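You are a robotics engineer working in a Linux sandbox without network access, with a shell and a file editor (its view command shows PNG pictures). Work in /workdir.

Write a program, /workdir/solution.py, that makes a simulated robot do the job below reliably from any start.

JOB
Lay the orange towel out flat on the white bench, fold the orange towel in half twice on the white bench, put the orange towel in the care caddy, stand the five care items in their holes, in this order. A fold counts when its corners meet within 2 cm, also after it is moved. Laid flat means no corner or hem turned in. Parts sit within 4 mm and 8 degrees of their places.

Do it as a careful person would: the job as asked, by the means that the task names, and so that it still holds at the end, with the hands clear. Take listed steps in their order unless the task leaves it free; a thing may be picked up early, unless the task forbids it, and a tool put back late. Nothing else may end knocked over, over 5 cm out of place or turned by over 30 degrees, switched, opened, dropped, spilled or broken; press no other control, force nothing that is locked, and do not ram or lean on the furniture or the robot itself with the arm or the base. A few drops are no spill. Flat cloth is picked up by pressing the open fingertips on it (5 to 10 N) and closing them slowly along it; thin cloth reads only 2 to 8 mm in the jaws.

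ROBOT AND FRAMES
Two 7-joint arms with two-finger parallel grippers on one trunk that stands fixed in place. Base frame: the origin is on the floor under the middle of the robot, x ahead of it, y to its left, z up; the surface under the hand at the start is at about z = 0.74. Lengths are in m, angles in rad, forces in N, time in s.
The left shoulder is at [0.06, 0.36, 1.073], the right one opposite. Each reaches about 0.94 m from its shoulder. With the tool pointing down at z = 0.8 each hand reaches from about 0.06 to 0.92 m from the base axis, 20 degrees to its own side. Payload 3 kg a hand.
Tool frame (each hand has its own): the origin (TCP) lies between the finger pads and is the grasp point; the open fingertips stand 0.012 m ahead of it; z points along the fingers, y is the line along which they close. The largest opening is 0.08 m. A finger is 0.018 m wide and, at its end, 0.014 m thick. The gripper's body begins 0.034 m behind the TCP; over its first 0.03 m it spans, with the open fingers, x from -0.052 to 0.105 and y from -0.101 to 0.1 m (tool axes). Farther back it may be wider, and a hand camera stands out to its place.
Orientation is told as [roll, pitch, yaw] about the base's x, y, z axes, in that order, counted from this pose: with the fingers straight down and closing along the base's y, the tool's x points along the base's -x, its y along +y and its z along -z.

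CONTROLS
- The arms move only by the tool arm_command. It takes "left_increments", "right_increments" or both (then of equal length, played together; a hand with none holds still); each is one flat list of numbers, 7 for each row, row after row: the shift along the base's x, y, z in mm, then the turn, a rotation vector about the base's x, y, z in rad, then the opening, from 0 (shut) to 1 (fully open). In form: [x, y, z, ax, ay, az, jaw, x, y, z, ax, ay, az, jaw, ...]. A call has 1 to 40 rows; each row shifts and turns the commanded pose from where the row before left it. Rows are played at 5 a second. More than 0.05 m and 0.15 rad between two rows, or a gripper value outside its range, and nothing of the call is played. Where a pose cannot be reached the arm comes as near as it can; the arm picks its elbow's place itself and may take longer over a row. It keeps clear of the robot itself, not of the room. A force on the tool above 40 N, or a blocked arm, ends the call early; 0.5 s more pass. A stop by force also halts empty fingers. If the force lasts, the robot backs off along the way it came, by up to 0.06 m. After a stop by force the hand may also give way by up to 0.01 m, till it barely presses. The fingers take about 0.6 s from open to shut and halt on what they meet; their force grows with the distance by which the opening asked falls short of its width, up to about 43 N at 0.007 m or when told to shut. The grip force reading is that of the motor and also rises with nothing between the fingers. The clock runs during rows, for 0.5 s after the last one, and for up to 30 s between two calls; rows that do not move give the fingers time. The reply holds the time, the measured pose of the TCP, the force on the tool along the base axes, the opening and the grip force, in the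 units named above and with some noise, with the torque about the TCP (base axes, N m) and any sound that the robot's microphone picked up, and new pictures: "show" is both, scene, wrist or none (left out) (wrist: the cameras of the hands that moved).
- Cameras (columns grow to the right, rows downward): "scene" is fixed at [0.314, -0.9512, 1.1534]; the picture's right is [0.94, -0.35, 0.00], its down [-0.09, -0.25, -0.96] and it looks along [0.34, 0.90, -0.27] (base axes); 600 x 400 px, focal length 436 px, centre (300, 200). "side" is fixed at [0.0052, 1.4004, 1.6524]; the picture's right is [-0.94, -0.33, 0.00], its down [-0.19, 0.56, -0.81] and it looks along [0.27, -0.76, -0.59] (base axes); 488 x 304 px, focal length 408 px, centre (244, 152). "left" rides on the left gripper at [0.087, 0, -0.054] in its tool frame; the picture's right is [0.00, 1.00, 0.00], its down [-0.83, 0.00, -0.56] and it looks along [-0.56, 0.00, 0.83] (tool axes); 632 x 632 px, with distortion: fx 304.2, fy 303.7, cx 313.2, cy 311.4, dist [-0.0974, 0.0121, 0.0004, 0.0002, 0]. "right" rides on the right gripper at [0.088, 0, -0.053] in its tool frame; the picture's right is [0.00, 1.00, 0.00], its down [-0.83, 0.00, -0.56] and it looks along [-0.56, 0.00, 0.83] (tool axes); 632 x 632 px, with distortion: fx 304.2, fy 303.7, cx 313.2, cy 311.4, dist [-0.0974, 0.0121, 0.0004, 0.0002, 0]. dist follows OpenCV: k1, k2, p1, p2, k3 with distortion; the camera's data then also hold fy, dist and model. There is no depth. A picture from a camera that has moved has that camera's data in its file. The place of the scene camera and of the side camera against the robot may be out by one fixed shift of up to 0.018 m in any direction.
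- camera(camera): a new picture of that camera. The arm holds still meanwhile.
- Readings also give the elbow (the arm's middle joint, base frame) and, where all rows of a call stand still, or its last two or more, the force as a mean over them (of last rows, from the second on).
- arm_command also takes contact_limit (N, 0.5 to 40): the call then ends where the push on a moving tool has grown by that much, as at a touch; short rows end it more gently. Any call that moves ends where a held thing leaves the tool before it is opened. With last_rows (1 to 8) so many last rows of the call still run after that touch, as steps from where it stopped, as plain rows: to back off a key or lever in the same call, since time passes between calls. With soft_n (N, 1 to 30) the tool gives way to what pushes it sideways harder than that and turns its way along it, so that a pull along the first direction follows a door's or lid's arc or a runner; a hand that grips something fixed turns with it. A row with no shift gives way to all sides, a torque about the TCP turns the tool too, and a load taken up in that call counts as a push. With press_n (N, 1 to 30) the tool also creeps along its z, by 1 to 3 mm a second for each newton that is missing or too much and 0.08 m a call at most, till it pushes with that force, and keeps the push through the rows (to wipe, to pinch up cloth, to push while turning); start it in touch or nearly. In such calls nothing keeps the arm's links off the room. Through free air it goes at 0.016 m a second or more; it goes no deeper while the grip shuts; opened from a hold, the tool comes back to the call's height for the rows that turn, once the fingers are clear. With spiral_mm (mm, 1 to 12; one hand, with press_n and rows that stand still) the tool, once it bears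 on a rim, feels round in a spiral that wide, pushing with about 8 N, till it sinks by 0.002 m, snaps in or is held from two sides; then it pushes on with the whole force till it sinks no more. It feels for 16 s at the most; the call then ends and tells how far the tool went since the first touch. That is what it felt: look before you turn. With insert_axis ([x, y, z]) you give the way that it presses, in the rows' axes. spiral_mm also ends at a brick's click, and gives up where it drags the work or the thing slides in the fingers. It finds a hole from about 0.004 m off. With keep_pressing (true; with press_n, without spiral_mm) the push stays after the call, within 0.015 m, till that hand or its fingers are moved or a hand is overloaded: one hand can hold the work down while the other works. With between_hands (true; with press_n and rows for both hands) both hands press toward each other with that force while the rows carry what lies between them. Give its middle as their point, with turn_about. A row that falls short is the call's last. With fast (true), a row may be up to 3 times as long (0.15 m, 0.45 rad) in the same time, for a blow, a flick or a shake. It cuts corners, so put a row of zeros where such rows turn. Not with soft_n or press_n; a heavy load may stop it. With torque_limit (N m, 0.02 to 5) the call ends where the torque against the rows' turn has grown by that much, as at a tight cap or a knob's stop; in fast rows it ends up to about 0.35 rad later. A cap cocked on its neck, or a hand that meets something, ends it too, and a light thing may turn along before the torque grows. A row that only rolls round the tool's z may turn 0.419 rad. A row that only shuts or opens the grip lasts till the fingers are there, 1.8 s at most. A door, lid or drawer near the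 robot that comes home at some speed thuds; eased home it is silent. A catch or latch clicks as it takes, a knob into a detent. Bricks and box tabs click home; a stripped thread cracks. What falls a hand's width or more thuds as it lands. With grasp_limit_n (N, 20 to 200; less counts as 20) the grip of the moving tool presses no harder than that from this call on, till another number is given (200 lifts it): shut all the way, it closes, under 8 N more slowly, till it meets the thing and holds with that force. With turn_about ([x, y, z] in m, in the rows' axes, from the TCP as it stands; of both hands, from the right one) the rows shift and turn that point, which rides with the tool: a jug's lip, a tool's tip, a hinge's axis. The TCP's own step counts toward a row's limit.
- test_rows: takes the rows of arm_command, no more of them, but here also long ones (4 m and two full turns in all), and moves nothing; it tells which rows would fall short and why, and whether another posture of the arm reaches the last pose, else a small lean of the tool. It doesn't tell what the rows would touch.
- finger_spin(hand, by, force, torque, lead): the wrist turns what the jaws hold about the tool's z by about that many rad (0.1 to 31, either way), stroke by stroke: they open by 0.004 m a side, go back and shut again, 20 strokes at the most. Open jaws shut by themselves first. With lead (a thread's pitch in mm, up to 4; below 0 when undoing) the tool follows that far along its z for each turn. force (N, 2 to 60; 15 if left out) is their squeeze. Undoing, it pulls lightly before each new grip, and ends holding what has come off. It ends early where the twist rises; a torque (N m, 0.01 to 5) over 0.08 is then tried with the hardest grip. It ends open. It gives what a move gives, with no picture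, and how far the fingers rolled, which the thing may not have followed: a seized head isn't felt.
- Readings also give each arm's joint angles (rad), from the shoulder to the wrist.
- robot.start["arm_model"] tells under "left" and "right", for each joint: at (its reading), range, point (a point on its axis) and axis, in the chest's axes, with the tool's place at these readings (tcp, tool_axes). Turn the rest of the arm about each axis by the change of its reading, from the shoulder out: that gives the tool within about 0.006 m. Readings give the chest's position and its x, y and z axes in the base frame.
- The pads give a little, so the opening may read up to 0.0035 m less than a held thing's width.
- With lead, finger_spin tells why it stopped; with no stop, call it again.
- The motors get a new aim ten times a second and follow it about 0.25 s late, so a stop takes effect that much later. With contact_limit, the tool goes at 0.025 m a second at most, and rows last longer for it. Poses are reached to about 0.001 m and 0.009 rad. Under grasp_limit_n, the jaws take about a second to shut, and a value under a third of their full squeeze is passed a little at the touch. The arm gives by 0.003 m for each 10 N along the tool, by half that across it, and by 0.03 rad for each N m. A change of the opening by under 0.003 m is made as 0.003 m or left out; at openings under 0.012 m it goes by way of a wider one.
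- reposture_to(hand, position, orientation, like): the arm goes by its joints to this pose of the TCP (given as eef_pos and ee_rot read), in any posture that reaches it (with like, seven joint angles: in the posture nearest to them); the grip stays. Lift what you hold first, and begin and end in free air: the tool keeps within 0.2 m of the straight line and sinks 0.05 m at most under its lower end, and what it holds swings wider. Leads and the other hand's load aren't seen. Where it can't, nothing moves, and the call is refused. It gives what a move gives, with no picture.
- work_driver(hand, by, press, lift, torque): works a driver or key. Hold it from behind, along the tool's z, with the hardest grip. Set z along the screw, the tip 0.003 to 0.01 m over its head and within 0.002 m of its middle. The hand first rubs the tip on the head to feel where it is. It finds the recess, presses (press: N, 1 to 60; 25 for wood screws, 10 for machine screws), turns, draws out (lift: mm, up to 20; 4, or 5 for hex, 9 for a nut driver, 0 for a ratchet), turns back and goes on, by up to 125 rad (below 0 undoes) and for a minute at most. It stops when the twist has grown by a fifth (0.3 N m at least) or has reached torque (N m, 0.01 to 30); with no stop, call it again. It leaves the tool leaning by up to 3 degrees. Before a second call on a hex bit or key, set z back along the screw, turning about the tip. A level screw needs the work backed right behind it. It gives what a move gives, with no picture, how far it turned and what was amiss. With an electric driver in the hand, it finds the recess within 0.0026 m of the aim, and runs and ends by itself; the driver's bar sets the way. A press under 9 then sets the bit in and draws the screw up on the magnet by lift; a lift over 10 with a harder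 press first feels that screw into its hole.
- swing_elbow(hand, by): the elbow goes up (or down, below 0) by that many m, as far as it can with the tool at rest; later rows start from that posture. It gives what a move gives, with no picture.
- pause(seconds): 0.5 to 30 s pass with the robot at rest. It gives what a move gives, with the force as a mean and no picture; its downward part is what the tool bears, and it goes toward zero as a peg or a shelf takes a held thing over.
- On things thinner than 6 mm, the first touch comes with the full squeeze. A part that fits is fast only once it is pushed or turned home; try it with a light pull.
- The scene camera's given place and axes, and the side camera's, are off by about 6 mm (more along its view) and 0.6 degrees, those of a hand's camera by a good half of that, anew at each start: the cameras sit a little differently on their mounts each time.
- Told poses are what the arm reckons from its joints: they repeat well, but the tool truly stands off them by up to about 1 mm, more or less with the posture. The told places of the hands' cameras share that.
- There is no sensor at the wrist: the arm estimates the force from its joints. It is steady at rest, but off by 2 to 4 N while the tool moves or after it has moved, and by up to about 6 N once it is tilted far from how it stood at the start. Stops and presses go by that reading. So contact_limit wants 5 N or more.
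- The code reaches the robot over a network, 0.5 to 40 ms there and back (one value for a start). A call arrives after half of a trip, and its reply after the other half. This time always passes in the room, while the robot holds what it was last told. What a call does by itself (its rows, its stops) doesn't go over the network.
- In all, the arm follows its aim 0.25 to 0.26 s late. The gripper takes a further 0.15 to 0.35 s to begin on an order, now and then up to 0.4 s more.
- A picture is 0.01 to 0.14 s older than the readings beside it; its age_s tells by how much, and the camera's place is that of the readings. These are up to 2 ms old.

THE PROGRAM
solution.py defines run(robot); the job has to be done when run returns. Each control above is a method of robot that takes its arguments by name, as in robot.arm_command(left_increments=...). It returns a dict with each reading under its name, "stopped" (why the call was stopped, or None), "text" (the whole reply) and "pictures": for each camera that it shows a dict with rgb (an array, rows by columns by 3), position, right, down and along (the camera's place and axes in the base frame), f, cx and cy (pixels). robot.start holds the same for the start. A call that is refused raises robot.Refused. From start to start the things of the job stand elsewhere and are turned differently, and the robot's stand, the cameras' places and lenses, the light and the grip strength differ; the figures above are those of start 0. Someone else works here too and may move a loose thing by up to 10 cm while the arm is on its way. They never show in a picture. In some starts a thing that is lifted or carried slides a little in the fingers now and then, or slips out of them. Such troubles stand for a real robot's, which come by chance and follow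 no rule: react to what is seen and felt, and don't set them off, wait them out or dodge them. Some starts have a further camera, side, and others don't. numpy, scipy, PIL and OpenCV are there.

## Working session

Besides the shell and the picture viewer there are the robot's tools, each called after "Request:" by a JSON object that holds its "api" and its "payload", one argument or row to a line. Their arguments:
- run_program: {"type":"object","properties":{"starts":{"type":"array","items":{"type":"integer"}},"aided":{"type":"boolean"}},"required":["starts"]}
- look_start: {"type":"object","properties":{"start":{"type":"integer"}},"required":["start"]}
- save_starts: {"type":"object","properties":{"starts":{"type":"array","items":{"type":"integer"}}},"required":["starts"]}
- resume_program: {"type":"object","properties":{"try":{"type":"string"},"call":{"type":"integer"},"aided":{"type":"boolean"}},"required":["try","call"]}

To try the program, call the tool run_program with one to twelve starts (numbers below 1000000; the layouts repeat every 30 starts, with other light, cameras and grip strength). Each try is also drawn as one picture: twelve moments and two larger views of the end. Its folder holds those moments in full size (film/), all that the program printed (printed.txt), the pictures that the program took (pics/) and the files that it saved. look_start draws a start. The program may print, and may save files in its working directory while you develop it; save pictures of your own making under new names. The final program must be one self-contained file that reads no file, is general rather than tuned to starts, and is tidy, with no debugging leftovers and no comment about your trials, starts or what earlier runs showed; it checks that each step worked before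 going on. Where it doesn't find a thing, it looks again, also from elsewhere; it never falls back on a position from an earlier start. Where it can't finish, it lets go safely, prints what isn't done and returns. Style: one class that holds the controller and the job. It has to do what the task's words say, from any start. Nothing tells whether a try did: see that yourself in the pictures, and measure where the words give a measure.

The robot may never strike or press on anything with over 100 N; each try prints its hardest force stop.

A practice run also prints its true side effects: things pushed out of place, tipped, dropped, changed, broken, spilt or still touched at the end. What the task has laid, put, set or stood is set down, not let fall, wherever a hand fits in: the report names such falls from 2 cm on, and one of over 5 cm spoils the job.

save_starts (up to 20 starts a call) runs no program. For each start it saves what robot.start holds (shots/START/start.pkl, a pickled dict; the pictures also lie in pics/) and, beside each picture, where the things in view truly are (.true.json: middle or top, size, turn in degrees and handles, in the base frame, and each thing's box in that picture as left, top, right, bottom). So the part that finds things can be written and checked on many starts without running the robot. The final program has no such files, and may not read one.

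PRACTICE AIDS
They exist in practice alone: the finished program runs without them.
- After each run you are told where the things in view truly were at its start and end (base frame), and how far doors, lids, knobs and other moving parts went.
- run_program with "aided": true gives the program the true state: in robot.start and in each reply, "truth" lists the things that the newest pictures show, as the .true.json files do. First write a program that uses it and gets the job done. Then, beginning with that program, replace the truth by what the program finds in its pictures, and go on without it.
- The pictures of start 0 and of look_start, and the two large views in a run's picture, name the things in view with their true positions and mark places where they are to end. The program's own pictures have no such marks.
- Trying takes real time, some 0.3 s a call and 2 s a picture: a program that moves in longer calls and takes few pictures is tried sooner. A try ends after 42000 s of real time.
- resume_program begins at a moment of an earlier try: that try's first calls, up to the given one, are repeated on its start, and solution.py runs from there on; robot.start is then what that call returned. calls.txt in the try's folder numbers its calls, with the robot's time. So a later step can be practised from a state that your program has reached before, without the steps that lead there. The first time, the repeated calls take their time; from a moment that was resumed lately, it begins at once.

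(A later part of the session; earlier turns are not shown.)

```bash
cd /workdir; ls; ls dev; wc -l dev/p*.py dev/hooks.py; cat dev/p0_head.py
```

```text
__pycache__
dev
pics
runs
shots
solution.py
start0
v
base.py
build.sh
e1.py
e2.py
e3.py
e4.py
e5.py
hooks.py
job.py
lg.py
mont.py
p0_head.py
p1_motion.py
p2_towel.py
p9_tail.py
show.py
t1.py
t2.py
util.py
vis.py
   70 dev/p0_head.py
  241 dev/p1_motion.py
  258 dev/p2_towel.py
    7 dev/p9_tail.py
   59 dev/hooks.py
  635 total
"""Lay the orange towel flat, fold it twice, put it in the care caddy, and stand the care items in their holes."""
import cv2
import numpy as np
from scipy.ndimage import gaussian_filter1d
from scipy.spatial.transform import Rotation

HANDS = ("left", "right")
SIDE = {"left": 1.0, "right": -1.0}
DOWN = np.diag([-1.0, 1.0, -1.0])       # tool axes with the fingers straight down
OPEN = 0.08                             # widest opening of the jaws
TIP = 0.012                             # fingertips ahead of the TCP
BENCH_Z = 0.74
PIXEL = 0.001                           # cell of the top-down maps

TOWEL_LONG, TOWEL_SHORT = 0.365, 0.26
INSET = 0.02                            # a hem is pinched this far inside the cloth

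CADDY_SIZE = (0.316, 0.236)
CADDY_HEIGHT = 0.036


def unit(v):
    v = np.asarray(v, float)
    return v / max(np.linalg.norm(v), 1e-9)


def dist(a, b):
    return float(np.linalg.norm(np.asarray(a) - np.asarray(b)))


def cross(a, b):
    return a[..., 0] * b[..., 1] - a[..., 1] * b[..., 0]


def perp(v):
    return np.array([-v[1], v[0]])


def heading(v):
    return float(np.arctan2(v[1], v[0]))


def toward(angle):
    return np.array([np.cos(angle), np.sin(angle)])


def wrap(angle, period=2 * np.pi):
    return (angle + period / 2) % period - period / 2


def pose(xy, z, yaw=0.0, lean=(0.0, 0.0)):
    """A tool pose: place, the way the fingers lean (a level vector, its length in rad) and yaw."""
    return np.array([xy[0], xy[1], z, lean[0], lean[1], yaw], float)


def axes_of(p):
    return (Rotation.from_rotvec([p[4], -p[3], 0]) * Rotation.from_rotvec([0, 0, p[5]])).as_matrix() @ DOWN


class CaddyJob:
    def __init__(self, robot):
        self.robot = robot
        self.state = dict(robot.start)
        self.jaw = {h: min(self.width(h), OPEN) for h in HANDS}
        self.shoulder = {h: np.add(self.state["chest position"], robot.start["arm_model"][h]["point"][1])
                         for h in HANDS}
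        self.mount = {h: np.zeros(3) for h in HANDS}    # true less told place of a hand camera, in its own axes
        self.near_x = self.right_y = None               # edges of the bench
        self.caddy = None
```

```bash
cd /workdir; cat dev/p1_motion.py
```

```text
    # ------------------------------------------------------------------ moving

    def call(self, control, **arguments):
        reply = getattr(self.robot, control)(**arguments)
        self.state.update(reply)
        return reply

    def width(self, hand):
        return self.state[hand + "_gripper_width"]

    def azimuth(self, hand, xy):
        return heading(np.asarray(xy[:2]) - self.shoulder[hand][:2])

    def middle_yaw(self, hand, xy):
        """The yaw at which the last joint stands in the middle of its range."""
        return self.azimuth(hand, xy) - SIDE[hand] * np.pi / 4

    def here(self, hand):
        place = np.array(self.state[hand + "_eef_pos"], float)
        axes = Rotation.from_euler("xyz", self.state[hand + "_ee_rot"]).as_matrix() @ DOWN
        lean = unit(axes[:2, 2]) * np.arccos(np.clip(-axes[2, 2], -1, 1))
        upright = Rotation.from_rotvec([-lean[1], lean[0], 0]).as_matrix() @ axes
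        middle = self.middle_yaw(hand, place)
        return pose(place, place[2], middle + wrap(heading(-upright[:2, 0]) - middle), lean)

    def yaw_for(self, hand, xy, closing, like=None):
        """The yaw that closes the jaws along a line: of the two, the one nearer to `like`."""
        like = self.azimuth(hand, xy) if like is None else like
        return like + wrap(heading(closing) - np.pi / 2 - like, np.pi)

    def allowed_yaw(self, hand, xy, yaw):
        middle = self.middle_yaw(hand, xy)
        return float(np.clip(yaw, middle - 2.5, middle + 2.5))

    def stretch(self, hand, xy, z, lean=0.0):
        """Distance from shoulder to wrist with the fingers leaning outward by that angle."""
        out = dist(xy[:2], self.shoulder[hand][:2]) - 0.207 * np.sin(lean) - 0.088 * np.cos(lean)
        up = z - self.shoulder[hand][2] + 0.207 * np.cos(lean) - 0.088 * np.sin(lean)
        return float(np.hypot(out, up))

    def reaches(self, hand, xy):
        """Whether the hand can stand upright on the bench there."""
        return 0.215 < self.stretch(hand, xy, BENCH_Z + TIP) < 0.695

    def aloft(self, hand, xy, z, yaw, lean=0.0):
        """A pose in the air, leaning outward as far as the reach needs."""
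        while lean < 0.7 and self.stretch(hand, xy, z, lean) > 0.675:
            lean += 0.03
        return pose(xy, z, self.allowed_yaw(hand, xy, yaw), lean * toward(self.azimuth(hand, xy)))

    def play(self, rows, **options):
        """Plays rows for one or both hands; False if a call was stopped."""
        for hand in rows:
            rows[hand] = [[*row[:6], min(row[6] / OPEN, 1.0)] for row in rows[hand]]
        for first in range(0, len(next(iter(rows.values()))), 40):
            lists = {h + "_increments": [float(v) for row in rows[h][first:first + 40] for v in row] for h in rows}
            if self.call("arm_command", **lists, **options)["stopped"]:
                return False
        return True

    def move(self, paths, step=0.045, rest=0, **options):
        """Takes hands through equally many poses each, in step; True if they all arrived."""
        rows = {h: [] for h in paths}
        at = {h: self.here(h) for h in paths}
        for goals in zip(*paths.values()):
            legs = {h: goal - at[h] for h, goal in zip(paths, goals)}
            count = max(max(np.linalg.norm(d[:3]) / step, (np.linalg.norm(d[3:5]) + abs(d[5])) / 0.14)
                        for d in legs.values())
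            count = max(int(np.ceil(count)), 1)
            for h, leg in legs.items():
                for _ in range(count):
                    before, at[h] = at[h], at[h] + leg / count
                    turn = Rotation.from_matrix(axes_of(at[h]) @ axes_of(before).T).as_rotvec()
                    rows[h].append([*(1000 * leg[:3] / count), *turn, self.jaw[h]])
        for h in paths:
            rows[h] += [[0] * 6 + [self.jaw[h]]] * rest
        return self.play(rows, **options) and all(
            dist(self.here(h)[:3], at[h][:3]) < 0.01 and dist(self.here(h)[3:], at[h][3:]) < 0.1 for h in paths)

    def go(self, hand, *poses, **options):
        return self.move({hand: poses}, **options)

    def raised(self, hand, by):
        return self.here(hand) + [0, 0, by, 0, 0, 0]

    def travel(self, hand, goal, height=BENCH_Z + 0.18):
        """Up to a safe height, across, and down to the goal."""
        start = self.here(hand)
        over = max(height, min(start[2], goal[2]))
        poses = [goal]
        if dist(start[:2], goal[:2]) > 0.03:
            poses = [np.r_[p[:2], over, p[3:]] for p in (start, goal) if p[2] < over - 0.005] + poses
        return self.go(hand, *poses)

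    def set_jaws(self, hands, opening, rest=1):
        for hand in hands:
            self.jaw[hand] = opening
        self.play({hand: [[0] * 6 + [opening]] * (1 + rest) for hand in hands})

    def park(self, hand):
        """Takes a hand up and to its own side, out of the other's way."""
        self.travel(hand, pose((0.42, 0.30 if hand == "left" else -0.52), 1.1))

    # ------------------------------------------------------------------ seeing

    def snap(self, hand):
        picture = dict(self.call("camera", camera=hand)["pictures"][hand])
        picture["axes"] = np.array([picture["right"], picture["down"], picture["along"]], float)
        picture["position"] = picture["position"] + self.mount[hand] @ picture["axes"]
        picture["lens"] = np.array([[picture["f"], 0, picture["cx"] - 0.5],
                                    [0, picture.get("fy", picture["f"]), picture["cy"] - 0.5], [0, 0, 1]])
        picture["dist"] = np.array(picture.get("dist", np.zeros(5)), float)
        return picture

    def look_down(self, hand, xy, height):
        """A picture from above, with the point in the middle of the part that the fingers leave free."""
        self.jaw[hand] = OPEN
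        self.travel(hand, pose((xy[0] + 0.06, xy[1]), BENCH_Z + height - 0.03, 0.0, (-0.3, 0.0)))
        return self.snap(hand)

    @staticmethod
    def project(picture, points):
        """Pixels of points in the base frame; far outside the picture for those that it cannot show."""
        local = (np.asarray(points, float) - picture["position"]) @ picture["axes"].T
        depth = np.maximum(local[..., 2], 1e-3)
        x, y = local[..., 0] / depth, local[..., 1] / depth
        k1, k2, p1, p2, k3 = picture["dist"]
        r2 = np.minimum(x * x + y * y, 3.5)
        gain = 1 + r2 * (k1 + r2 * (k2 + r2 * k3))
        u = x * gain + 2 * p1 * x * y + p2 * (r2 + 2 * x * x)
        v = y * gain + 2 * p2 * x * y + p1 * (r2 + 2 * y * y)
        lens = picture["lens"]
        return np.stack([lens[0, 0] * u + lens[0, 2], lens[1, 1] * v + lens[1, 2]], -1)

    @staticmethod
    def sight_lines(picture, pixels):
        """Directions of pixels in the camera's axes, at unit depth."""
        flat = cv2.undistortPointsIter(np.array(pixels, float).reshape(-1, 1, 2), picture["lens"], picture["dist"],
                                       None, None, (cv2.TERM_CRITERIA_COUNT, 30, 0))[:, 0]
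        return np.c_[flat, np.ones(len(flat))]

    def top_down(self, picture, low, high, z, image=None):
        """The picture laid on a level plane between two corners: rows run along x, columns along y."""
        x, y = np.meshgrid(np.arange(low[0], high[0], PIXEL), np.arange(low[1], high[1], PIXEL), indexing="ij")
        pixels = self.project(picture, np.stack([x, y, np.full_like(x, z)], -1)).astype(np.float32)
        return cv2.remap(picture["rgb"] if image is None else image, pixels[..., 0], pixels[..., 1], cv2.INTER_LINEAR)

    @staticmethod
    def largest(mask):
        count, labels, stats, _ = cv2.connectedComponentsWithStats(mask.astype(np.uint8))
        return labels == 1 + np.argmax(stats[1:, 4]) if count > 1 else np.zeros(mask.shape, bool)

    @staticmethod
    def opened(mask, size):
        disc = cv2.getStructuringElement(cv2.MORPH_ELLIPSE, (size, size))
        return cv2.morphologyEx(mask.astype(np.uint8), cv2.MORPH_OPEN, disc) > 0

    @staticmethod
    def closed(mask, size):
        disc = cv2.getStructuringElement(cv2.MORPH_ELLIPSE, (size, size))
        return cv2.morphologyEx(mask.astype(np.uint8), cv2.MORPH_CLOSE, disc) > 0

    def calibrate(self, hand, picture):
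        """Finds how the camera sits on its mount from where it shows the black pads of the open fingers."""
        value = cv2.GaussianBlur(picture["rgb"], (0, 0), 1).max(2).astype(float)
        pads = []
        for left in (110, 370):
            window = value[350:510, left:left + 160]
            dark, light = np.percentile(window, [5, 50])
            rows, columns = np.nonzero(self.largest(self.opened(window < 0.6 * dark + 0.4 * light, 5)))
            pads.append((left + columns.mean(), 350 + rows.mean(), len(rows)))
        pads = np.array(pads)
        lines = self.sight_lines(picture, pads[:, :2])
        spacing = lines[1, 0] - lines[0, 0]
        fill = pads[:, 2] / spacing ** 2 / (picture["f"] / 304.2) ** 2
        if np.abs(fill / 3400 - 1).max() > 0.1 or abs(lines[1, 1] - lines[0, 1]) > 0.02:
            return False
        self.mount[hand] = 0.094 * np.array([0.0, 0.417, 1.0]) - 0.094 * 0.945 / spacing * lines.mean(0)
        return True

    def find_bench(self, picture):
        """The near and the right edge of the bench top."""
        low = np.array([0.1, -0.85])
        view = cv2.GaussianBlur(self.top_down(picture, low, (0.8, 0.0), BENCH_Z), (0, 0), 1.5).astype(float) + 1
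        value = view.mean(2)
        tint = view / value[..., None]
        pale = (value > 0.8 * np.percentile(value, 85)) & (np.ptp(tint, axis=2) < 0.35)
        white, level = np.median(tint[pale], axis=0), np.median(value[pale])
        top = self.largest(self.opened((np.abs(tint - white).max(2) < 0.09) & (value > 0.62 * level), 15))
        across, along = top.sum(1) > 100, top.sum(0) > 100
        if not (across.any() and along.any()):
            return False
        self.near_x = low[0] + PIXEL * np.percentile(top[:, along].argmax(0), 30)
        self.right_y = low[1] + PIXEL * np.percentile(top[across].argmax(1), 30)
        return True

    def find_caddy(self, picture):
        """Middle and direction of the caddy, from the teal that the picture shows both at its foot and at its rim."""
        low, high = np.array([self.near_x, self.right_y]), (self.near_x + 0.7, self.right_y + 1.0)
        rgb = cv2.GaussianBlur(picture["rgb"], (0, 0), 0.8).astype(float) + 3
        rgb *= 150 / np.median(rgb[:380][rgb[:380].mean(2) > np.percentile(rgb[:380].mean(2), 60)], axis=0)
        teal = (rgb[..., 1] > 1.17 * rgb[..., 0]) & (rgb[..., 1] > 0.85 * rgb[..., 2]) & (rgb[..., 0] < 100)
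        tray = self.closed(self.largest(self.opened(teal, 3)), 5) | self.opened(rgb.max(2) < 75, 3)
        tray[380:] = False
        tray = (255 * tray).astype(np.uint8)
        both = [self.top_down(picture, low, high, BENCH_Z + z, tray) > 127 for z in (0.0, CADDY_HEIGHT)]
        cells = np.argwhere(self.largest(self.opened(self.closed(both[0] & both[1], 9), 15)))
        if len(cells) < 100:
            return False
        middle, sides, angle = cv2.minAreaRect(cells.astype(np.float32))
        if np.abs(PIXEL * np.sort(sides)[::-1] - CADDY_SIZE).max() > 0.015:
            return False
        angle = wrap(np.radians(angle) + (0 if sides[0] > sides[1] else np.pi / 2), np.pi)
        self.caddy = {"middle": low + PIXEL * np.array(middle), "along": toward(angle)}
        return True

    def caddy_point(self, along, across):
        return self.caddy["middle"] + along * self.caddy["along"] + across * perp(self.caddy["along"])

    def wall_y(self):
        """How far the caddy stands out to the right."""
        return min(self.caddy_point(s * CADDY_SIZE[0] / 2, -CADDY_SIZE[1] / 2)[1] for s in (-1, 1))

    def survey(self):
        """Calibrates both hand cameras and finds the bench and the caddy."""
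        self.park("left")
        for xy in ((0.5, -0.27), (0.45, -0.35), (0.55, -0.15)):
            picture = self.look_down("right", xy, 0.5)
            if self.calibrate("right", picture) and self.find_bench(self.snap("right")):
                break
        else:
            raise RuntimeError("the bench was not found")
        self.park("right")
        for dx, dy in ((0.2, 0.55), (0.25, 0.45), (0.15, 0.65), (0.3, 0.35)):
            picture = self.look_down("left", (self.near_x + dx, self.right_y + dy), 0.45)
            if self.calibrate("left", picture) and self.find_caddy(self.snap("left")):
                break
        else:
            raise RuntimeError("the caddy was not found")
        self.park("left")
```

```bash
cd /workdir; cat dev/p2_towel.py dev/p9_tail.py
```

```text
    # ------------------------------------------------------------------ the towel in pictures

    def outline(self, picture, around=None, radius=1.0):
        """The towel's outline on the bench as points a millimetre apart, or None."""
        low = np.array([self.near_x + 0.003, self.right_y + 0.003])
        high = np.array([self.near_x + 0.77, self.caddy["middle"][1] + 0.1])
        if around is not None:
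            low, high = np.maximum(low, around - radius), np.minimum(high, around + radius)
        if (high - low).min() < 0.01:
            return None
        view = self.top_down(picture, low, high, BENCH_Z + 0.002).astype(np.float32) + 4
        red, green, blue = cv2.GaussianBlur(view, (0, 0), 0.7).transpose(2, 0, 1)
        cloth = self.largest(self.opened((red > 1.25 * green) & (red > 1.55 * blue) & (green > 0.9 * blue), 3))
        if cloth.sum() < 400:
            return None
        contours = cv2.findContours(cloth.astype(np.uint8), cv2.RETR_EXTERNAL, cv2.CHAIN_APPROX_NONE)[0]
        points = gaussian_filter1d(low + PIXEL * max(contours, key=len)[:, 0, ::-1], 1.5, axis=0, mode="wrap")
        points = np.vstack([points, points[:1]])
        run = np.r_[0, np.cumsum(np.linalg.norm(np.diff(points, axis=0), axis=1))]
        marks = np.arange(0, run[-1], 0.001)
        points = np.c_[np.interp(marks, run, points[:, 0]), np.interp(marks, run, points[:, 1])]
        return points if cross(points, np.roll(points, -1, 0)).sum() > 0 else points[::-1]

    @staticmethod
    def tip_at(outline, index):
        """Describes the outline at a vertex: the two edges that meet there, and how much like a bare corner it is."""
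        edges = []
        for way in (1, -1):
            points = outline[(index + way * np.arange(400)) % len(outline)]
            middle = points[6:38].mean(0)
            direction = np.linalg.svd(points[6:38] - middle, full_matrices=False)[2][0]
            direction *= np.sign(direction @ (middle - points[0]))
            length = 20
            while length < 390 and np.abs(cross(points[5:length + 5] - points[5], unit(
                    points[length + 4] - points[5]))).max() < 0.0018 + 2e-5 * length:
                length += 3
            edges.append((middle, direction, length / 1000))
        (m1, d1, l1), (m2, d2, l2) = edges
        angle = np.degrees(np.arccos(np.clip(d1 @ d2, -1, 1)))
        point = m1 + d1 * cross(m2 - m1, d2) / cross(d1, d2) if 40 < angle < 140 else outline[index]
        blunt = np.linalg.norm(outline - point, axis=1).min()
        fault = abs(angle - 90) / 8 + max(blunt - 0.003, 0) / 0.002 + max(0.06 - min(l1, l2), 0) / 0.02
        if blunt > 0.005:
            point = outline[index]
        return {"point": point, "edges": (d1, d2), "lengths": (l1, l2), "inward": unit(d1 + d2), "angle": angle,
                "fault": fault, "clean": fault < 1.6}

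    def tips(self, outline):
        """All places where the outline turns sharply outward."""
        ahead, behind = np.roll(outline, -16, 0) - outline, outline - np.roll(outline, 16, 0)
        turn = np.arctan2(cross(behind, ahead), (behind * ahead).sum(1))
        peak = np.max([np.roll(turn, k) for k in range(-18, 19)], axis=0)
        return [self.tip_at(outline, i) for i in np.flatnonzero((turn >= peak) & (turn > 0.6))]

    def look_at_towel(self):
        """The whole outline from above, looking from other places if it isn't seen."""
        middle = np.array([self.near_x + 0.26, (self.right_y + self.wall_y()) / 2])
        middle[0] = max(middle[0], 0.53)
        for shift in ((0.0, 0.0), (0.15, 0.0), (0.05, 0.12)):
            outline = self.outline(self.look_down("right", middle + shift + (0, -0.04), 0.5))
            if outline is not None:
                return outline
        raise RuntimeError("the towel was not found")

    # ------------------------------------------------------------------ handling cloth

    def holds_cloth(self, hand):
        return self.jaw[hand] == 0 and self.width(hand) > 0.0012

    def pinch(self, hand, spot, yaw, opening=0.04):
        """Presses the open fingertips on the cloth, closes them slowly along it and lifts it a little."""
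        self.jaw[hand] = opening
        if not self.travel(hand, pose(spot, BENCH_Z + 0.09, yaw), BENCH_Z + 0.14):
            return False
        self.go(hand, pose(spot, BENCH_Z + TIP + 0.011, yaw), step=0.025)
        steps = [opening] * 4 + list(np.linspace(opening, 0.008, 4)[1:])
        self.play({hand: [[0] * 6 + [gap] for gap in steps]}, press_n=8)
        self.set_jaws([hand], 0.0)
        self.go(hand, self.raised(hand, 0.03), step=0.01, rest=1)
        if not self.holds_cloth(hand):
            self.let_go([hand])
        return self.holds_cloth(hand)

    def let_go(self, hands):
        self.set_jaws(hands, 0.045)
        self.move({h: [self.raised(h, 0.1)] for h in hands}, step=0.03)

    def take_tip(self, hand, tip, facing, hem=None):
        """Pinches the cloth at a tip of its outline.

        Returns the yaw at which the cloth spreads from the hand toward `facing`, or None if it wasn't caught.
        """
        if 70 < tip["angle"] < 110:
            k = int(np.argmax(tip["lengths"] if hem is None else [edge @ hem for edge in tip["edges"]]))
            along = tip["edges"][k]
            closing = perp(along) * np.sign(perp(along) @ tip["inward"])
            spot = tip["point"] + INSET * (along + closing)
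        else:
            closing = perp(tip["inward"])
            spot = tip["point"] + 0.028 * tip["inward"]
        turn = wrap(heading(facing) - heading(tip["inward"]))
        for deeper in (0.0, 0.008):
            at = spot + deeper * tip["inward"]
            yaw = self.yaw_for(hand, at, closing, self.middle_yaw(hand, at) + SIDE[hand] * 0.6 - turn / 2)
            if self.pinch(hand, at, self.allowed_yaw(hand, at, yaw), 0.04 + deeper):
                return yaw + turn
        return None

    def place_for_towel(self):
        """Where the near hem and the left edge of the flat towel go: on the bench, and in reach of both hands."""
        left = self.wall_y() - min(0.04, (self.wall_y() - self.right_y - TOWEL_LONG) / 2)
        near = self.near_x + 0.025
        while self.stretch("right", (near + INSET, left - TOWEL_LONG + INSET), BENCH_Z + TIP) < 0.26:
            near += 0.005
        return near, left

    def carry_over(self, tip):
        """The right hand lets the towel hang from a tip and draws it out, ending where the left hand reaches."""
        near, left = self.place_for_towel()
        end = np.array([near + 0.04, left - 0.06])
        way = unit((1.0, -0.3))
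        yaw = self.take_tip("right", tip, way)
        if yaw is None:
            return None
        start = end + 0.4 * way
        if self.go("right", self.aloft("right", self.here("right"), BENCH_Z + 0.46, self.here("right")[5]),
                   self.aloft("right", start, BENCH_Z + 0.46, yaw), rest=2):
            self.go("right", self.aloft("right", start, BENCH_Z + 0.43, yaw),
                    self.aloft("right", end, BENCH_Z + 0.035, yaw), step=0.03)
        kept = self.holds_cloth("right")
        self.put_down(["right"])
        return end if kept else None

    def put_down(self, hands):
        """Lowers whatever cloth the hands still hold on the free part of the bench, and lets go."""
        for hand in hands:
            at = self.here(hand)
            if self.holds_cloth(hand) and at[2] > BENCH_Z + 0.07:
                near, left = self.place_for_towel()
                spot = (near + 0.05, left - 0.08) if hand == "left" else (near + 0.1, left - 0.28)
                self.go(hand, self.aloft(hand, spot, BENCH_Z + 0.05, at[5]), step=0.03)
        self.let_go(hands)

    def spread(self, yaws, span, drop, way=-1, height=0.05):
        """Both hands lift the towel, hold it `span` apart so that it hangs by `drop`, and lay it along x."""
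        near, left = self.place_for_towel()
        y = {"left": max(left - INSET, self.right_y + 0.04 + span)}
        y["right"] = y["left"] - span
        run = min(drop + 0.05, 0.31)
        end = near + (INSET if way < 0 else TOWEL_SHORT - INSET)
        start = max(end - way * run, near - 0.02)
        top = BENCH_Z + TIP + drop + 0.03
        paths = {}
        for h in HANDS:
            at = self.here(h)
            paths[h] = [self.aloft(h, at, top, at[5]), self.aloft(h, (start, y[h]), top, yaws[h])]
        if not (self.move(paths, rest=3) and all(self.holds_cloth(h) for h in HANDS)):
            return False
        for h in HANDS:
            paths[h] = [self.aloft(h, (start + share * (end - start), y[h]), z, yaws[h]) for share, z in (
                (0.0, top - 0.02), (0.5, (top + BENCH_Z + height) / 2 - 0.01), (1.0, BENCH_Z + height))]
        return self.move(paths, step=0.025) and all(self.holds_cloth(h) for h in HANDS)

    def crowding(self, left_xy, right_xy):
        """By how much the two arms would stand too close with their hands at these places."""
        gaps = []
        for hand, own, other in (("left", left_xy, right_xy), ("right", right_xy, left_xy)):
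            arm = np.asarray(own[:2]) - self.shoulder[hand][:2]
            offset = np.asarray(other[:2]) - self.shoulder[hand][:2]
            gaps.append(np.linalg.norm(offset - arm * np.clip(offset @ arm / (arm @ arm), 0, 1)))
        return 0.21 - min(gaps)

    def second_hold(self, outline):
        """Where the right hand should take the towel that the left holds by a corner, and which hem lies between."""
        anchor = self.here("left")
        best = None
        for tip in self.tips(outline):
            offset = anchor[:2] - tip["point"]
            reach = np.hypot(np.linalg.norm(offset), 1.25 * (anchor[2] - BENCH_Z - TIP)) + INSET
            if np.linalg.norm(offset) < 0.13 or not self.reaches("right", tip["point"]):
                continue
            score, hem = reach - 0.01 * min(tip["fault"], 5), None
            if tip["clean"] and max(edge @ unit(offset) for edge in tip["edges"]) > np.cos(0.3):
                if abs(reach - TOWEL_LONG) < 0.03:
                    score, hem = score + 2, TOWEL_LONG
                elif abs(reach - TOWEL_SHORT) < 0.03:
                    score, hem = score + 1, TOWEL_SHORT
            if best is None or score > best[0]:
                best = (score, tip, hem)
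        return (None, None) if best is None else best[1:]

    def open_out(self, anchor):
        """The left hand keeps one corner while the right works its way to the other end of the long hem."""
        near, left = self.place_for_towel()
        self.park("right")
        yaws = {"left": self.take_tip("left", anchor, (1, -1))}
        if yaws["left"] is None:
            return
        station = np.array([near + INSET, left - INSET])
        if dist(self.here("left")[:2], station) > 0.12:
            start = station + 0.3 * unit((1, -0.35))
            self.go("left", self.aloft("left", self.here("left"), BENCH_Z + 0.46, self.here("left")[5]),
                    self.aloft("left", start, BENCH_Z + 0.46, yaws["left"]), rest=2)
            self.go("left", self.aloft("left", start, BENCH_Z + 0.42, yaws["left"]),
                    self.aloft("left", station, BENCH_Z + 0.06, yaws["left"]), step=0.03)
        for turn in range(3):
            if not self.holds_cloth("left"):
                break
            tip, hem = self.second_hold(self.look_at_towel())
            if tip is None or (turn > 0 and hem is None):
                break
            if self.crowding(self.here("left"), tip["point"]) > 0:
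                aside = self.here("left")[:2] + (0.0, 0.5 * self.crowding(self.here("left"), tip["point"]))
                self.go("left", self.aloft("left", aside, BENCH_Z + 0.12, yaws["left"], 0.55), step=0.02)
                tips = self.tips(self.look_at_towel())
                tip = min(tips, key=lambda other: dist(other["point"], tip["point"]) + 0.005 * other["fault"])
            held = self.here("left")
            yaws["right"] = self.take_tip("right", tip, (1, 1), unit(held[:2] - tip["point"]))
            if yaws["right"] is None:
                break
            span = dist(held[:3], [*self.here("right")[:2], BENCH_Z + TIP]) - (0.0 if hem else 0.015)
            drop = {TOWEL_LONG: TOWEL_SHORT - INSET, TOWEL_SHORT: TOWEL_LONG - INSET, None: 0.29}[hem]
            if not self.spread(yaws, span, drop, height=0.02 if hem == TOWEL_LONG else 0.05) or hem == TOWEL_LONG:
                break
            self.let_go(["right"])
        self.put_down([h for h in HANDS if self.jaw[h] == 0])

    def flat_corners(self, outline):
        """The four corners if the towel lies flat with nothing turned in, else None."""
        corners = [tip for tip in self.tips(outline) if tip["angle"] < 125]
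        area = cross(outline, np.roll(outline, -1, 0)).sum() / 2
        if len(corners) != 4 or area < 0.93 * TOWEL_LONG * TOWEL_SHORT or not all(c["clean"] for c in corners):
            return None
        return corners

    def lay_flat(self):
        kept = None
        for _ in range(8):
            self.park("left")
            outline = self.look_at_towel()
            corners = self.flat_corners(outline)
            if corners:
                return corners
            middle = outline.mean(0)

            def promise(tip):
                known = kept is not None and dist(tip["point"], kept) < 0.07
                return 2.5 * known - min(tip["fault"], 4) + 10 * dist(tip["point"], middle) + 1.0 * self.reaches(
                    "left", tip["point"] + 0.03 * tip["inward"])

            tip = max(self.tips(outline), key=promise)
            if self.reaches("left", tip["point"] + 0.03 * tip["inward"]) and (tip["clean"] or kept is not None):
                self.open_out(tip)
                kept = None
            else:
                kept = self.carry_over(tip)
        raise RuntimeError("the towel could not be laid flat")

    def run(self):
        self.survey()
        self.lay_flat()


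def run(robot):
    CaddyJob(robot).run()
```

```bash
cd /workdir; cat dev/hooks.py dev/show.py dev/util.py dev/lg.py dev/build.sh
```

```text
# ======== development wrapper ========
import pickle, time, sys, traceback
np.set_printoptions(precision=3, suppress=True, linewidth=200)
LOG = open('log.txt', 'w')
def log(*a): print(*a, file=LOG, flush=True)
def short(v):
        if 'rgb' in v: return '<pic>'
        if 'fault' in v: return 'tip%s a%.0f f%.1f l%.3f/%.3f' % (v['point'], v['angle'], v['fault'], *v['lengths'])
        return '{' + ', '.join('%s: %s' % (k, short(x)) for k, x in v.items()) + '}'
    if isinstance(v, np.ndarray): return str(v) if v.size < 13 else '<%s>' % (v.shape,)
    if isinstance(v, (list, tuple)): return '(' + ', '.join(short(x) for x in v) + ')'
    if isinstance(v, float): return '%.4f' % v
    return str(v)
class Dev(CaddyJob):
    n = 0; calls = 0; truth = None; t0 = time.time()
    def call(self, control, **a):
        r = CaddyJob.call(self, control, **a); self.calls += 1; s = self.state
        if r.get('truth'): self.truth = r['truth']
        if control != 'camera':
            hs = [h for h in HANDS if h + '_increments' in a or a.get('hand') == h] or HANDS
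            opt = {k: v for k, v in a.items() if 'increments' not in k}
            log('      #%d t=%.1f' % (self.calls, s['time_s']), *['%s%s F%s w%.4f g%.0f' % (h[0], self.here(h), s[h + '_force'], self.width(h), s[h + '_gripper_force']) for h in hs], opt or '')
            ex = [l for l in r['text'].split('\n') if l.strip() and not l.startswith(('time_s', 'left_', 'right_', 'chest ', 'left joints allow', 'right joints allow'))]
            if ex: log('      TEXT', ex)
        return r
    def thing(self, name):
        l = [x for x in (self.truth or []) if x['name'] == name]
        return l[-1] if l else None
    def snap(self, hand):
        p = CaddyJob.snap(self, hand); self.n += 1; f = sys._getframe(1)
        while f.f_code.co_name in ('look_down', 'w', 'look_at_towel', '<listcomp>'): f = f.f_back
        q = dict(p); q['rgb'] = cv2.imencode('.png', p['rgb'])[1]
        pickle.dump(dict(pic=q, truth=self.truth, hand=hand, poses={h: self.here(h) for h in HANDS}, widths={h: self.width(h) for h in HANDS},
                         mem={k: v for k, v in self.__dict__.items() if k not in ('robot', 'state', 'truth')}), open('my_%03d_%s_%s.pkl' % (self.n, hand[0], f.f_code.co_name), 'wb'))
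        t = self.thing('orange towel')
        log('   PIC', self.n, '#%d' % self.calls, hand, f.f_code.co_name, t and (t['own_corners'], t['lies_open']))
        return p
def traced(name):
    fn = getattr(CaddyJob, name)
    def w(self, *a, **k):
        quiet = name in QUIET
        if not quiet: log('>', name, *[short(x) for x in a], short(k) if k else '')
        r = fn(self, *a, **k)
        log('<', name, short(r), *([] if quiet else ['t=%.0f #%d real=%.0f' % (self.state['time_s'], self.calls, time.time() - self.t0)]))
        return r
    setattr(Dev, name, w)
QUIET = 'second_hold flat_corners calibrate find_bench find_caddy'.split()
for _n in QUIET + 'carry_over open_out spread take_tip pinch lay_flat put_down'.split() + globals().get('MORE', []):
    if hasattr(CaddyJob, _n): traced(_n)
def run(robot):
    job = Dev(robot)
    try:
        globals().get('experiment', Dev.run)(job)
    except Exception:
        log(traceback.format_exc()); print(traceback.format_exc()[-400:])
    log('END', short({k: v for k, v in job.__dict__.items() if k in ('mount', 'near_x', 'right_y', 'caddy')}))
from util import *
# show.py cols w [o] patterns : raw pictures, or top-down with tips when 'o' is given
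a=sys.argv[3:]; o=a[0]=='o'; ims=[];lab=[]
for f in files(*a[o:]):
    if f.endswith('.png'): ims.append(cv2.imread(f)); lab.append(f[-30:]); continue
    d=load(f); im=d['pic']['rgb']; j=d['job']
    if o and j.caddy:
        low=np.array([j.near_x-.02,j.right_y-.03]); im=j.top_down(d['pic'],low,low+[.62,.56],.742).copy()
        px=lambda p:tuple(int(v) for v in ((np.array(p[:2])-low)*1000)[::-1])
        ol=j.outline(d['pic'])
        if ol is not None:
            for t in j.tips(ol):
                cv2.circle(im,px(t['point']),7,(0,255,0) if t['clean'] else (0,0,255),1)
        if 'orange towel' in d['T']:
            for c in d['T']['orange towel']['own_corners']: cv2.circle(im,px(c),2,(0,0,0),-1)
    ims.append(im[:,:,::-1].copy()); lab.append(d['name'])
mont(ims,'/workdir/v/a.png',int(sys.argv[1]),int(sys.argv[2]),lab); print(len(ims))
import sys,glob,pickle,os,cv2,numpy as np
sys.path.insert(0,'/workdir/dev')
from mont import mont
from job import *
np.set_printoptions(precision=4,suppress=True,linewidth=200)
def load(f):
    d=pickle.load(open(f,'rb')); d['pic']['rgb']=cv2.imdecode(d['pic']['rgb'],1)
    j=CaddyJob.__new__(CaddyJob); j.__dict__.update(d['mem']); d['job']=j; d['name']=f.split('/')[-2].replace('start','s')+' '+os.path.basename(f)[3:-4]
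    d['T']={x['name']:x for x in (d['truth'] or [])}
    return d
def files(*pats):
    return [f for p in pats for f in sorted(glob.glob('/workdir/runs/'+p))]
import sys,re
for l in open(sys.argv[1]):
    if re.search(sys.argv[2],l):
        l=re.sub(r'real=\d+ ','',l.rstrip()); print(l[:int(sys.argv[3]) if len(sys.argv)>3 else 170])
#!/bin/bash
# build.sh [experiment.py | final]
cd /workdir/dev
cat p[0-9]_*.py > job.py
if [ "$1" = final ]; then cp job.py ../solution.py; else cat job.py hooks.py $1 > ../solution.py; fi
python3 -m py_compile ../solution.py && echo built; date
```

```bash
cd /workdir; ls runs; ls runs/008_start0 | head -50; python3 dev/lg.py runs/008_start0/log.txt '^[<>]|TEXT|END' 170 | head -90
```

```text
003_start0
004_start0
004_start15
004_start4
005_start0
005_start2
005_start7
006_start0
007_start0
008_start0
008_start2
008_start20
008_start7
calls.txt
film
film.png
log.txt
my_001_r_survey.pkl
my_002_r_survey.pkl
my_003_l_survey.pkl
my_004_l_survey.pkl
my_005_l_survey.pkl
my_006_r_lay_flat.pkl
my_007_r_lay_flat.pkl
my_008_r_open_out.pkl
my_009_r_open_out.pkl
my_010_r_open_out.pkl
my_011_r_lay_flat.pkl
my_012_r_lay_flat.pkl
my_013_r_open_out.pkl
my_014_r_open_out.pkl
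my_015_r_open_out.pkl
my_016_r_lay_flat.pkl
my_017_r_open_out.pkl
my_018_r_open_out.pkl
my_019_r_lay_flat.pkl
my_020_r_lay_flat.pkl
my_021_r_open_out.pkl
my_022_r_open_out.pkl
my_023_r_open_out.pkl
my_024_r_lay_flat.pkl
pics
printed.txt
solution.py
< calibrate True
< find_bench True
< calibrate False
< calibrate True
< find_caddy True
> lay_flat
< flat_corners None
> carry_over tip[ 0.371 -0.113] a102 f3.3 l0.023/0.029
> take_tip right tip[ 0.371 -0.113] a102 f3.3 l0.023/0.029 [ 0.958 -0.287]
> pinch right [ 0.391 -0.132] 0.0335 0.0400
< pinch True t=26 #19 real=33
< take_tip 0.5951 t=26 #19 real=33
> put_down (right)
< put_down None t=38 #23 real=67
< carry_over [ 0.403 -0.062] t=38 #23 real=67
< flat_corners None
> open_out tip[ 0.391 -0.052] a80 f3.8 l0.041/0.038
> take_tip left tip[ 0.391 -0.052] a80 f3.8 l0.041/0.038 (1, -1)
> pinch left [ 0.419 -0.055] -0.8952 0.0400
< pinch True t=54 #32 real=88
< take_tip -1.4815 t=54 #32 real=88
< second_hold (tip[ 0.744 -0.108] a95 f1.8 l0.119/0.035, None)
> take_tip right tip[ 0.723 -0.106] a94 f1.4 l0.107/0.041 (1, 1) [-0.971  0.239]
> pinch right [ 0.695 -0.1  ] 2.1341 0.0400
< pinch True t=71 #42 real=136
< take_tip -0.0327 t=71 #42 real=136
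> spread {left: -1.4815, right: -0.0327} 0.2894 0.2900 {height: 0.0500}
< spread True t=82 #44 real=165
< second_hold (tip[ 0.52  -0.324] a94 f0.9 l0.212/0.086, None)
> put_down (left)
< put_down None t=90 #50 real=184
< open_out None t=90 #50 real=184
< flat_corners None
> carry_over tip[ 0.407 -0.352] a91 f1.7 l0.047/0.029
> take_tip right tip[ 0.407 -0.352] a91 f1.7 l0.047/0.029 [ 0.958 -0.287]
> pinch right [ 0.403 -0.324] 0.9245 0.0400
< pinch True t=103 #58 real=206
< take_tip -1.0859 t=103 #58 real=206
> put_down (right)
< put_down None t=117 #62 real=241
< carry_over [ 0.403 -0.062] t=117 #62 real=241
< flat_corners None
> open_out tip[ 0.377 -0.067] a70 f6.8 l0.029/0.020
> take_tip left tip[ 0.377 -0.067] a70 f6.8 l0.029/0.020 (1, -1)
> pinch left [ 0.405 -0.068] -0.0378 0.0400
< pinch True t=134 #71 real=265
< take_tip -0.7854 t=134 #71 real=265
< second_hold (tip[ 0.618 -0.047] a82 f1.1 l0.140/0.059, 0.2600)
> take_tip right tip[ 0.61  -0.064] a127 f6.3 l0.026/0.044 (1, 1) [-0.961  0.276]
> pinch right [ 0.616 -0.091] -1.2647 0.0400
< pinch True t=149 #81 real=312
< take_tip 0.7854 t=149 #81 real=312
> spread {left: -0.7854, right: 0.7854} 0.2522 0.3450 {height: 0.0500}
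< spread True t=160 #83 real=354
< second_hold (tip[ 0.561 -0.297] a88 f0.3 l0.296/0.158, None)
> put_down (left)
< put_down None t=169 #89 real=375
< open_out None t=169 #89 real=375
< flat_corners None
> open_out tip[ 0.57  -0.003] a88 f0.3 l0.131/0.296
> take_tip left tip[ 0.57  -0.003] a88 f0.3 l0.131/0.296 (1, -1)
> pinch left [ 0.549 -0.022] -1.6117 0.0400
< pinch True t=185 #98 real=394
< take_tip -0.0205 t=185 #98 real=394
< second_hold (tip[ 0.744 -0.19 ] a69 f5.0 l0.044/0.062, None)
> take_tip right tip[ 0.744 -0.19 ] a69 f5.0 l0.044/0.062 (1, 1) [-0.908  0.42 ]
> pinch right [ 0.717 -0.186] 3.0216 0.0400
      TEXT ['stopped in row 7 (right hand): the held thing left the tool; the commanded pose is now the measured one']
< pinch True t=210 #107 real=465
< take_tip 0.7854 t=210 #107 real=465
> spread {left: -0.0205, right: 0.7854} 0.3610 0.2900 {height: 0.0500}
< spread True t=220 #109 real=505
< second_hold (tip[ 0.598 -0.274] a89 f0.5 l0.107/0.263, 0.3650)
> take_tip right tip[ 0.598 -0.274] a89 f0.5 l0.107/0.263 (1, 1) [-0.623  0.782]
> pinch right [ 0.571 -0.266] 2.0943 0.0400
< pinch False t=244 #120 real=568
> pinch right [ 0.563 -0.264] 2.0943 0.0480
< pinch True t=253 #125 real=589
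< take_tip 0.0130 t=253 #125 real=589
> spread {left: -0.0205, right: 0.0130} 0.3178 0.2400 {height: 0.0200}
< spread True t=262 #127 real=615
> put_down (left, right)
< put_down None t=266 #129 real=625
< open_out None t=266 #129 real=625
< flat_corners None
> carry_over tip[ 0.364 -0.009] a72 f4.3 l0.020/0.020
> take_tip right tip[ 0.364 -0.009] a72 f4.3 l0.020/0.020 [ 0.958 -0.287]
> pinch right [ 0.389 -0.023] 1.8318 0.0400
< pinch True t=284 #137 real=650
< take_tip 2.2241 t=284 #137 real=650
```

```bash
cd /workdir/dev; python3 show.py 5 380 o '008_start0/my_*'
```

```text
24
```

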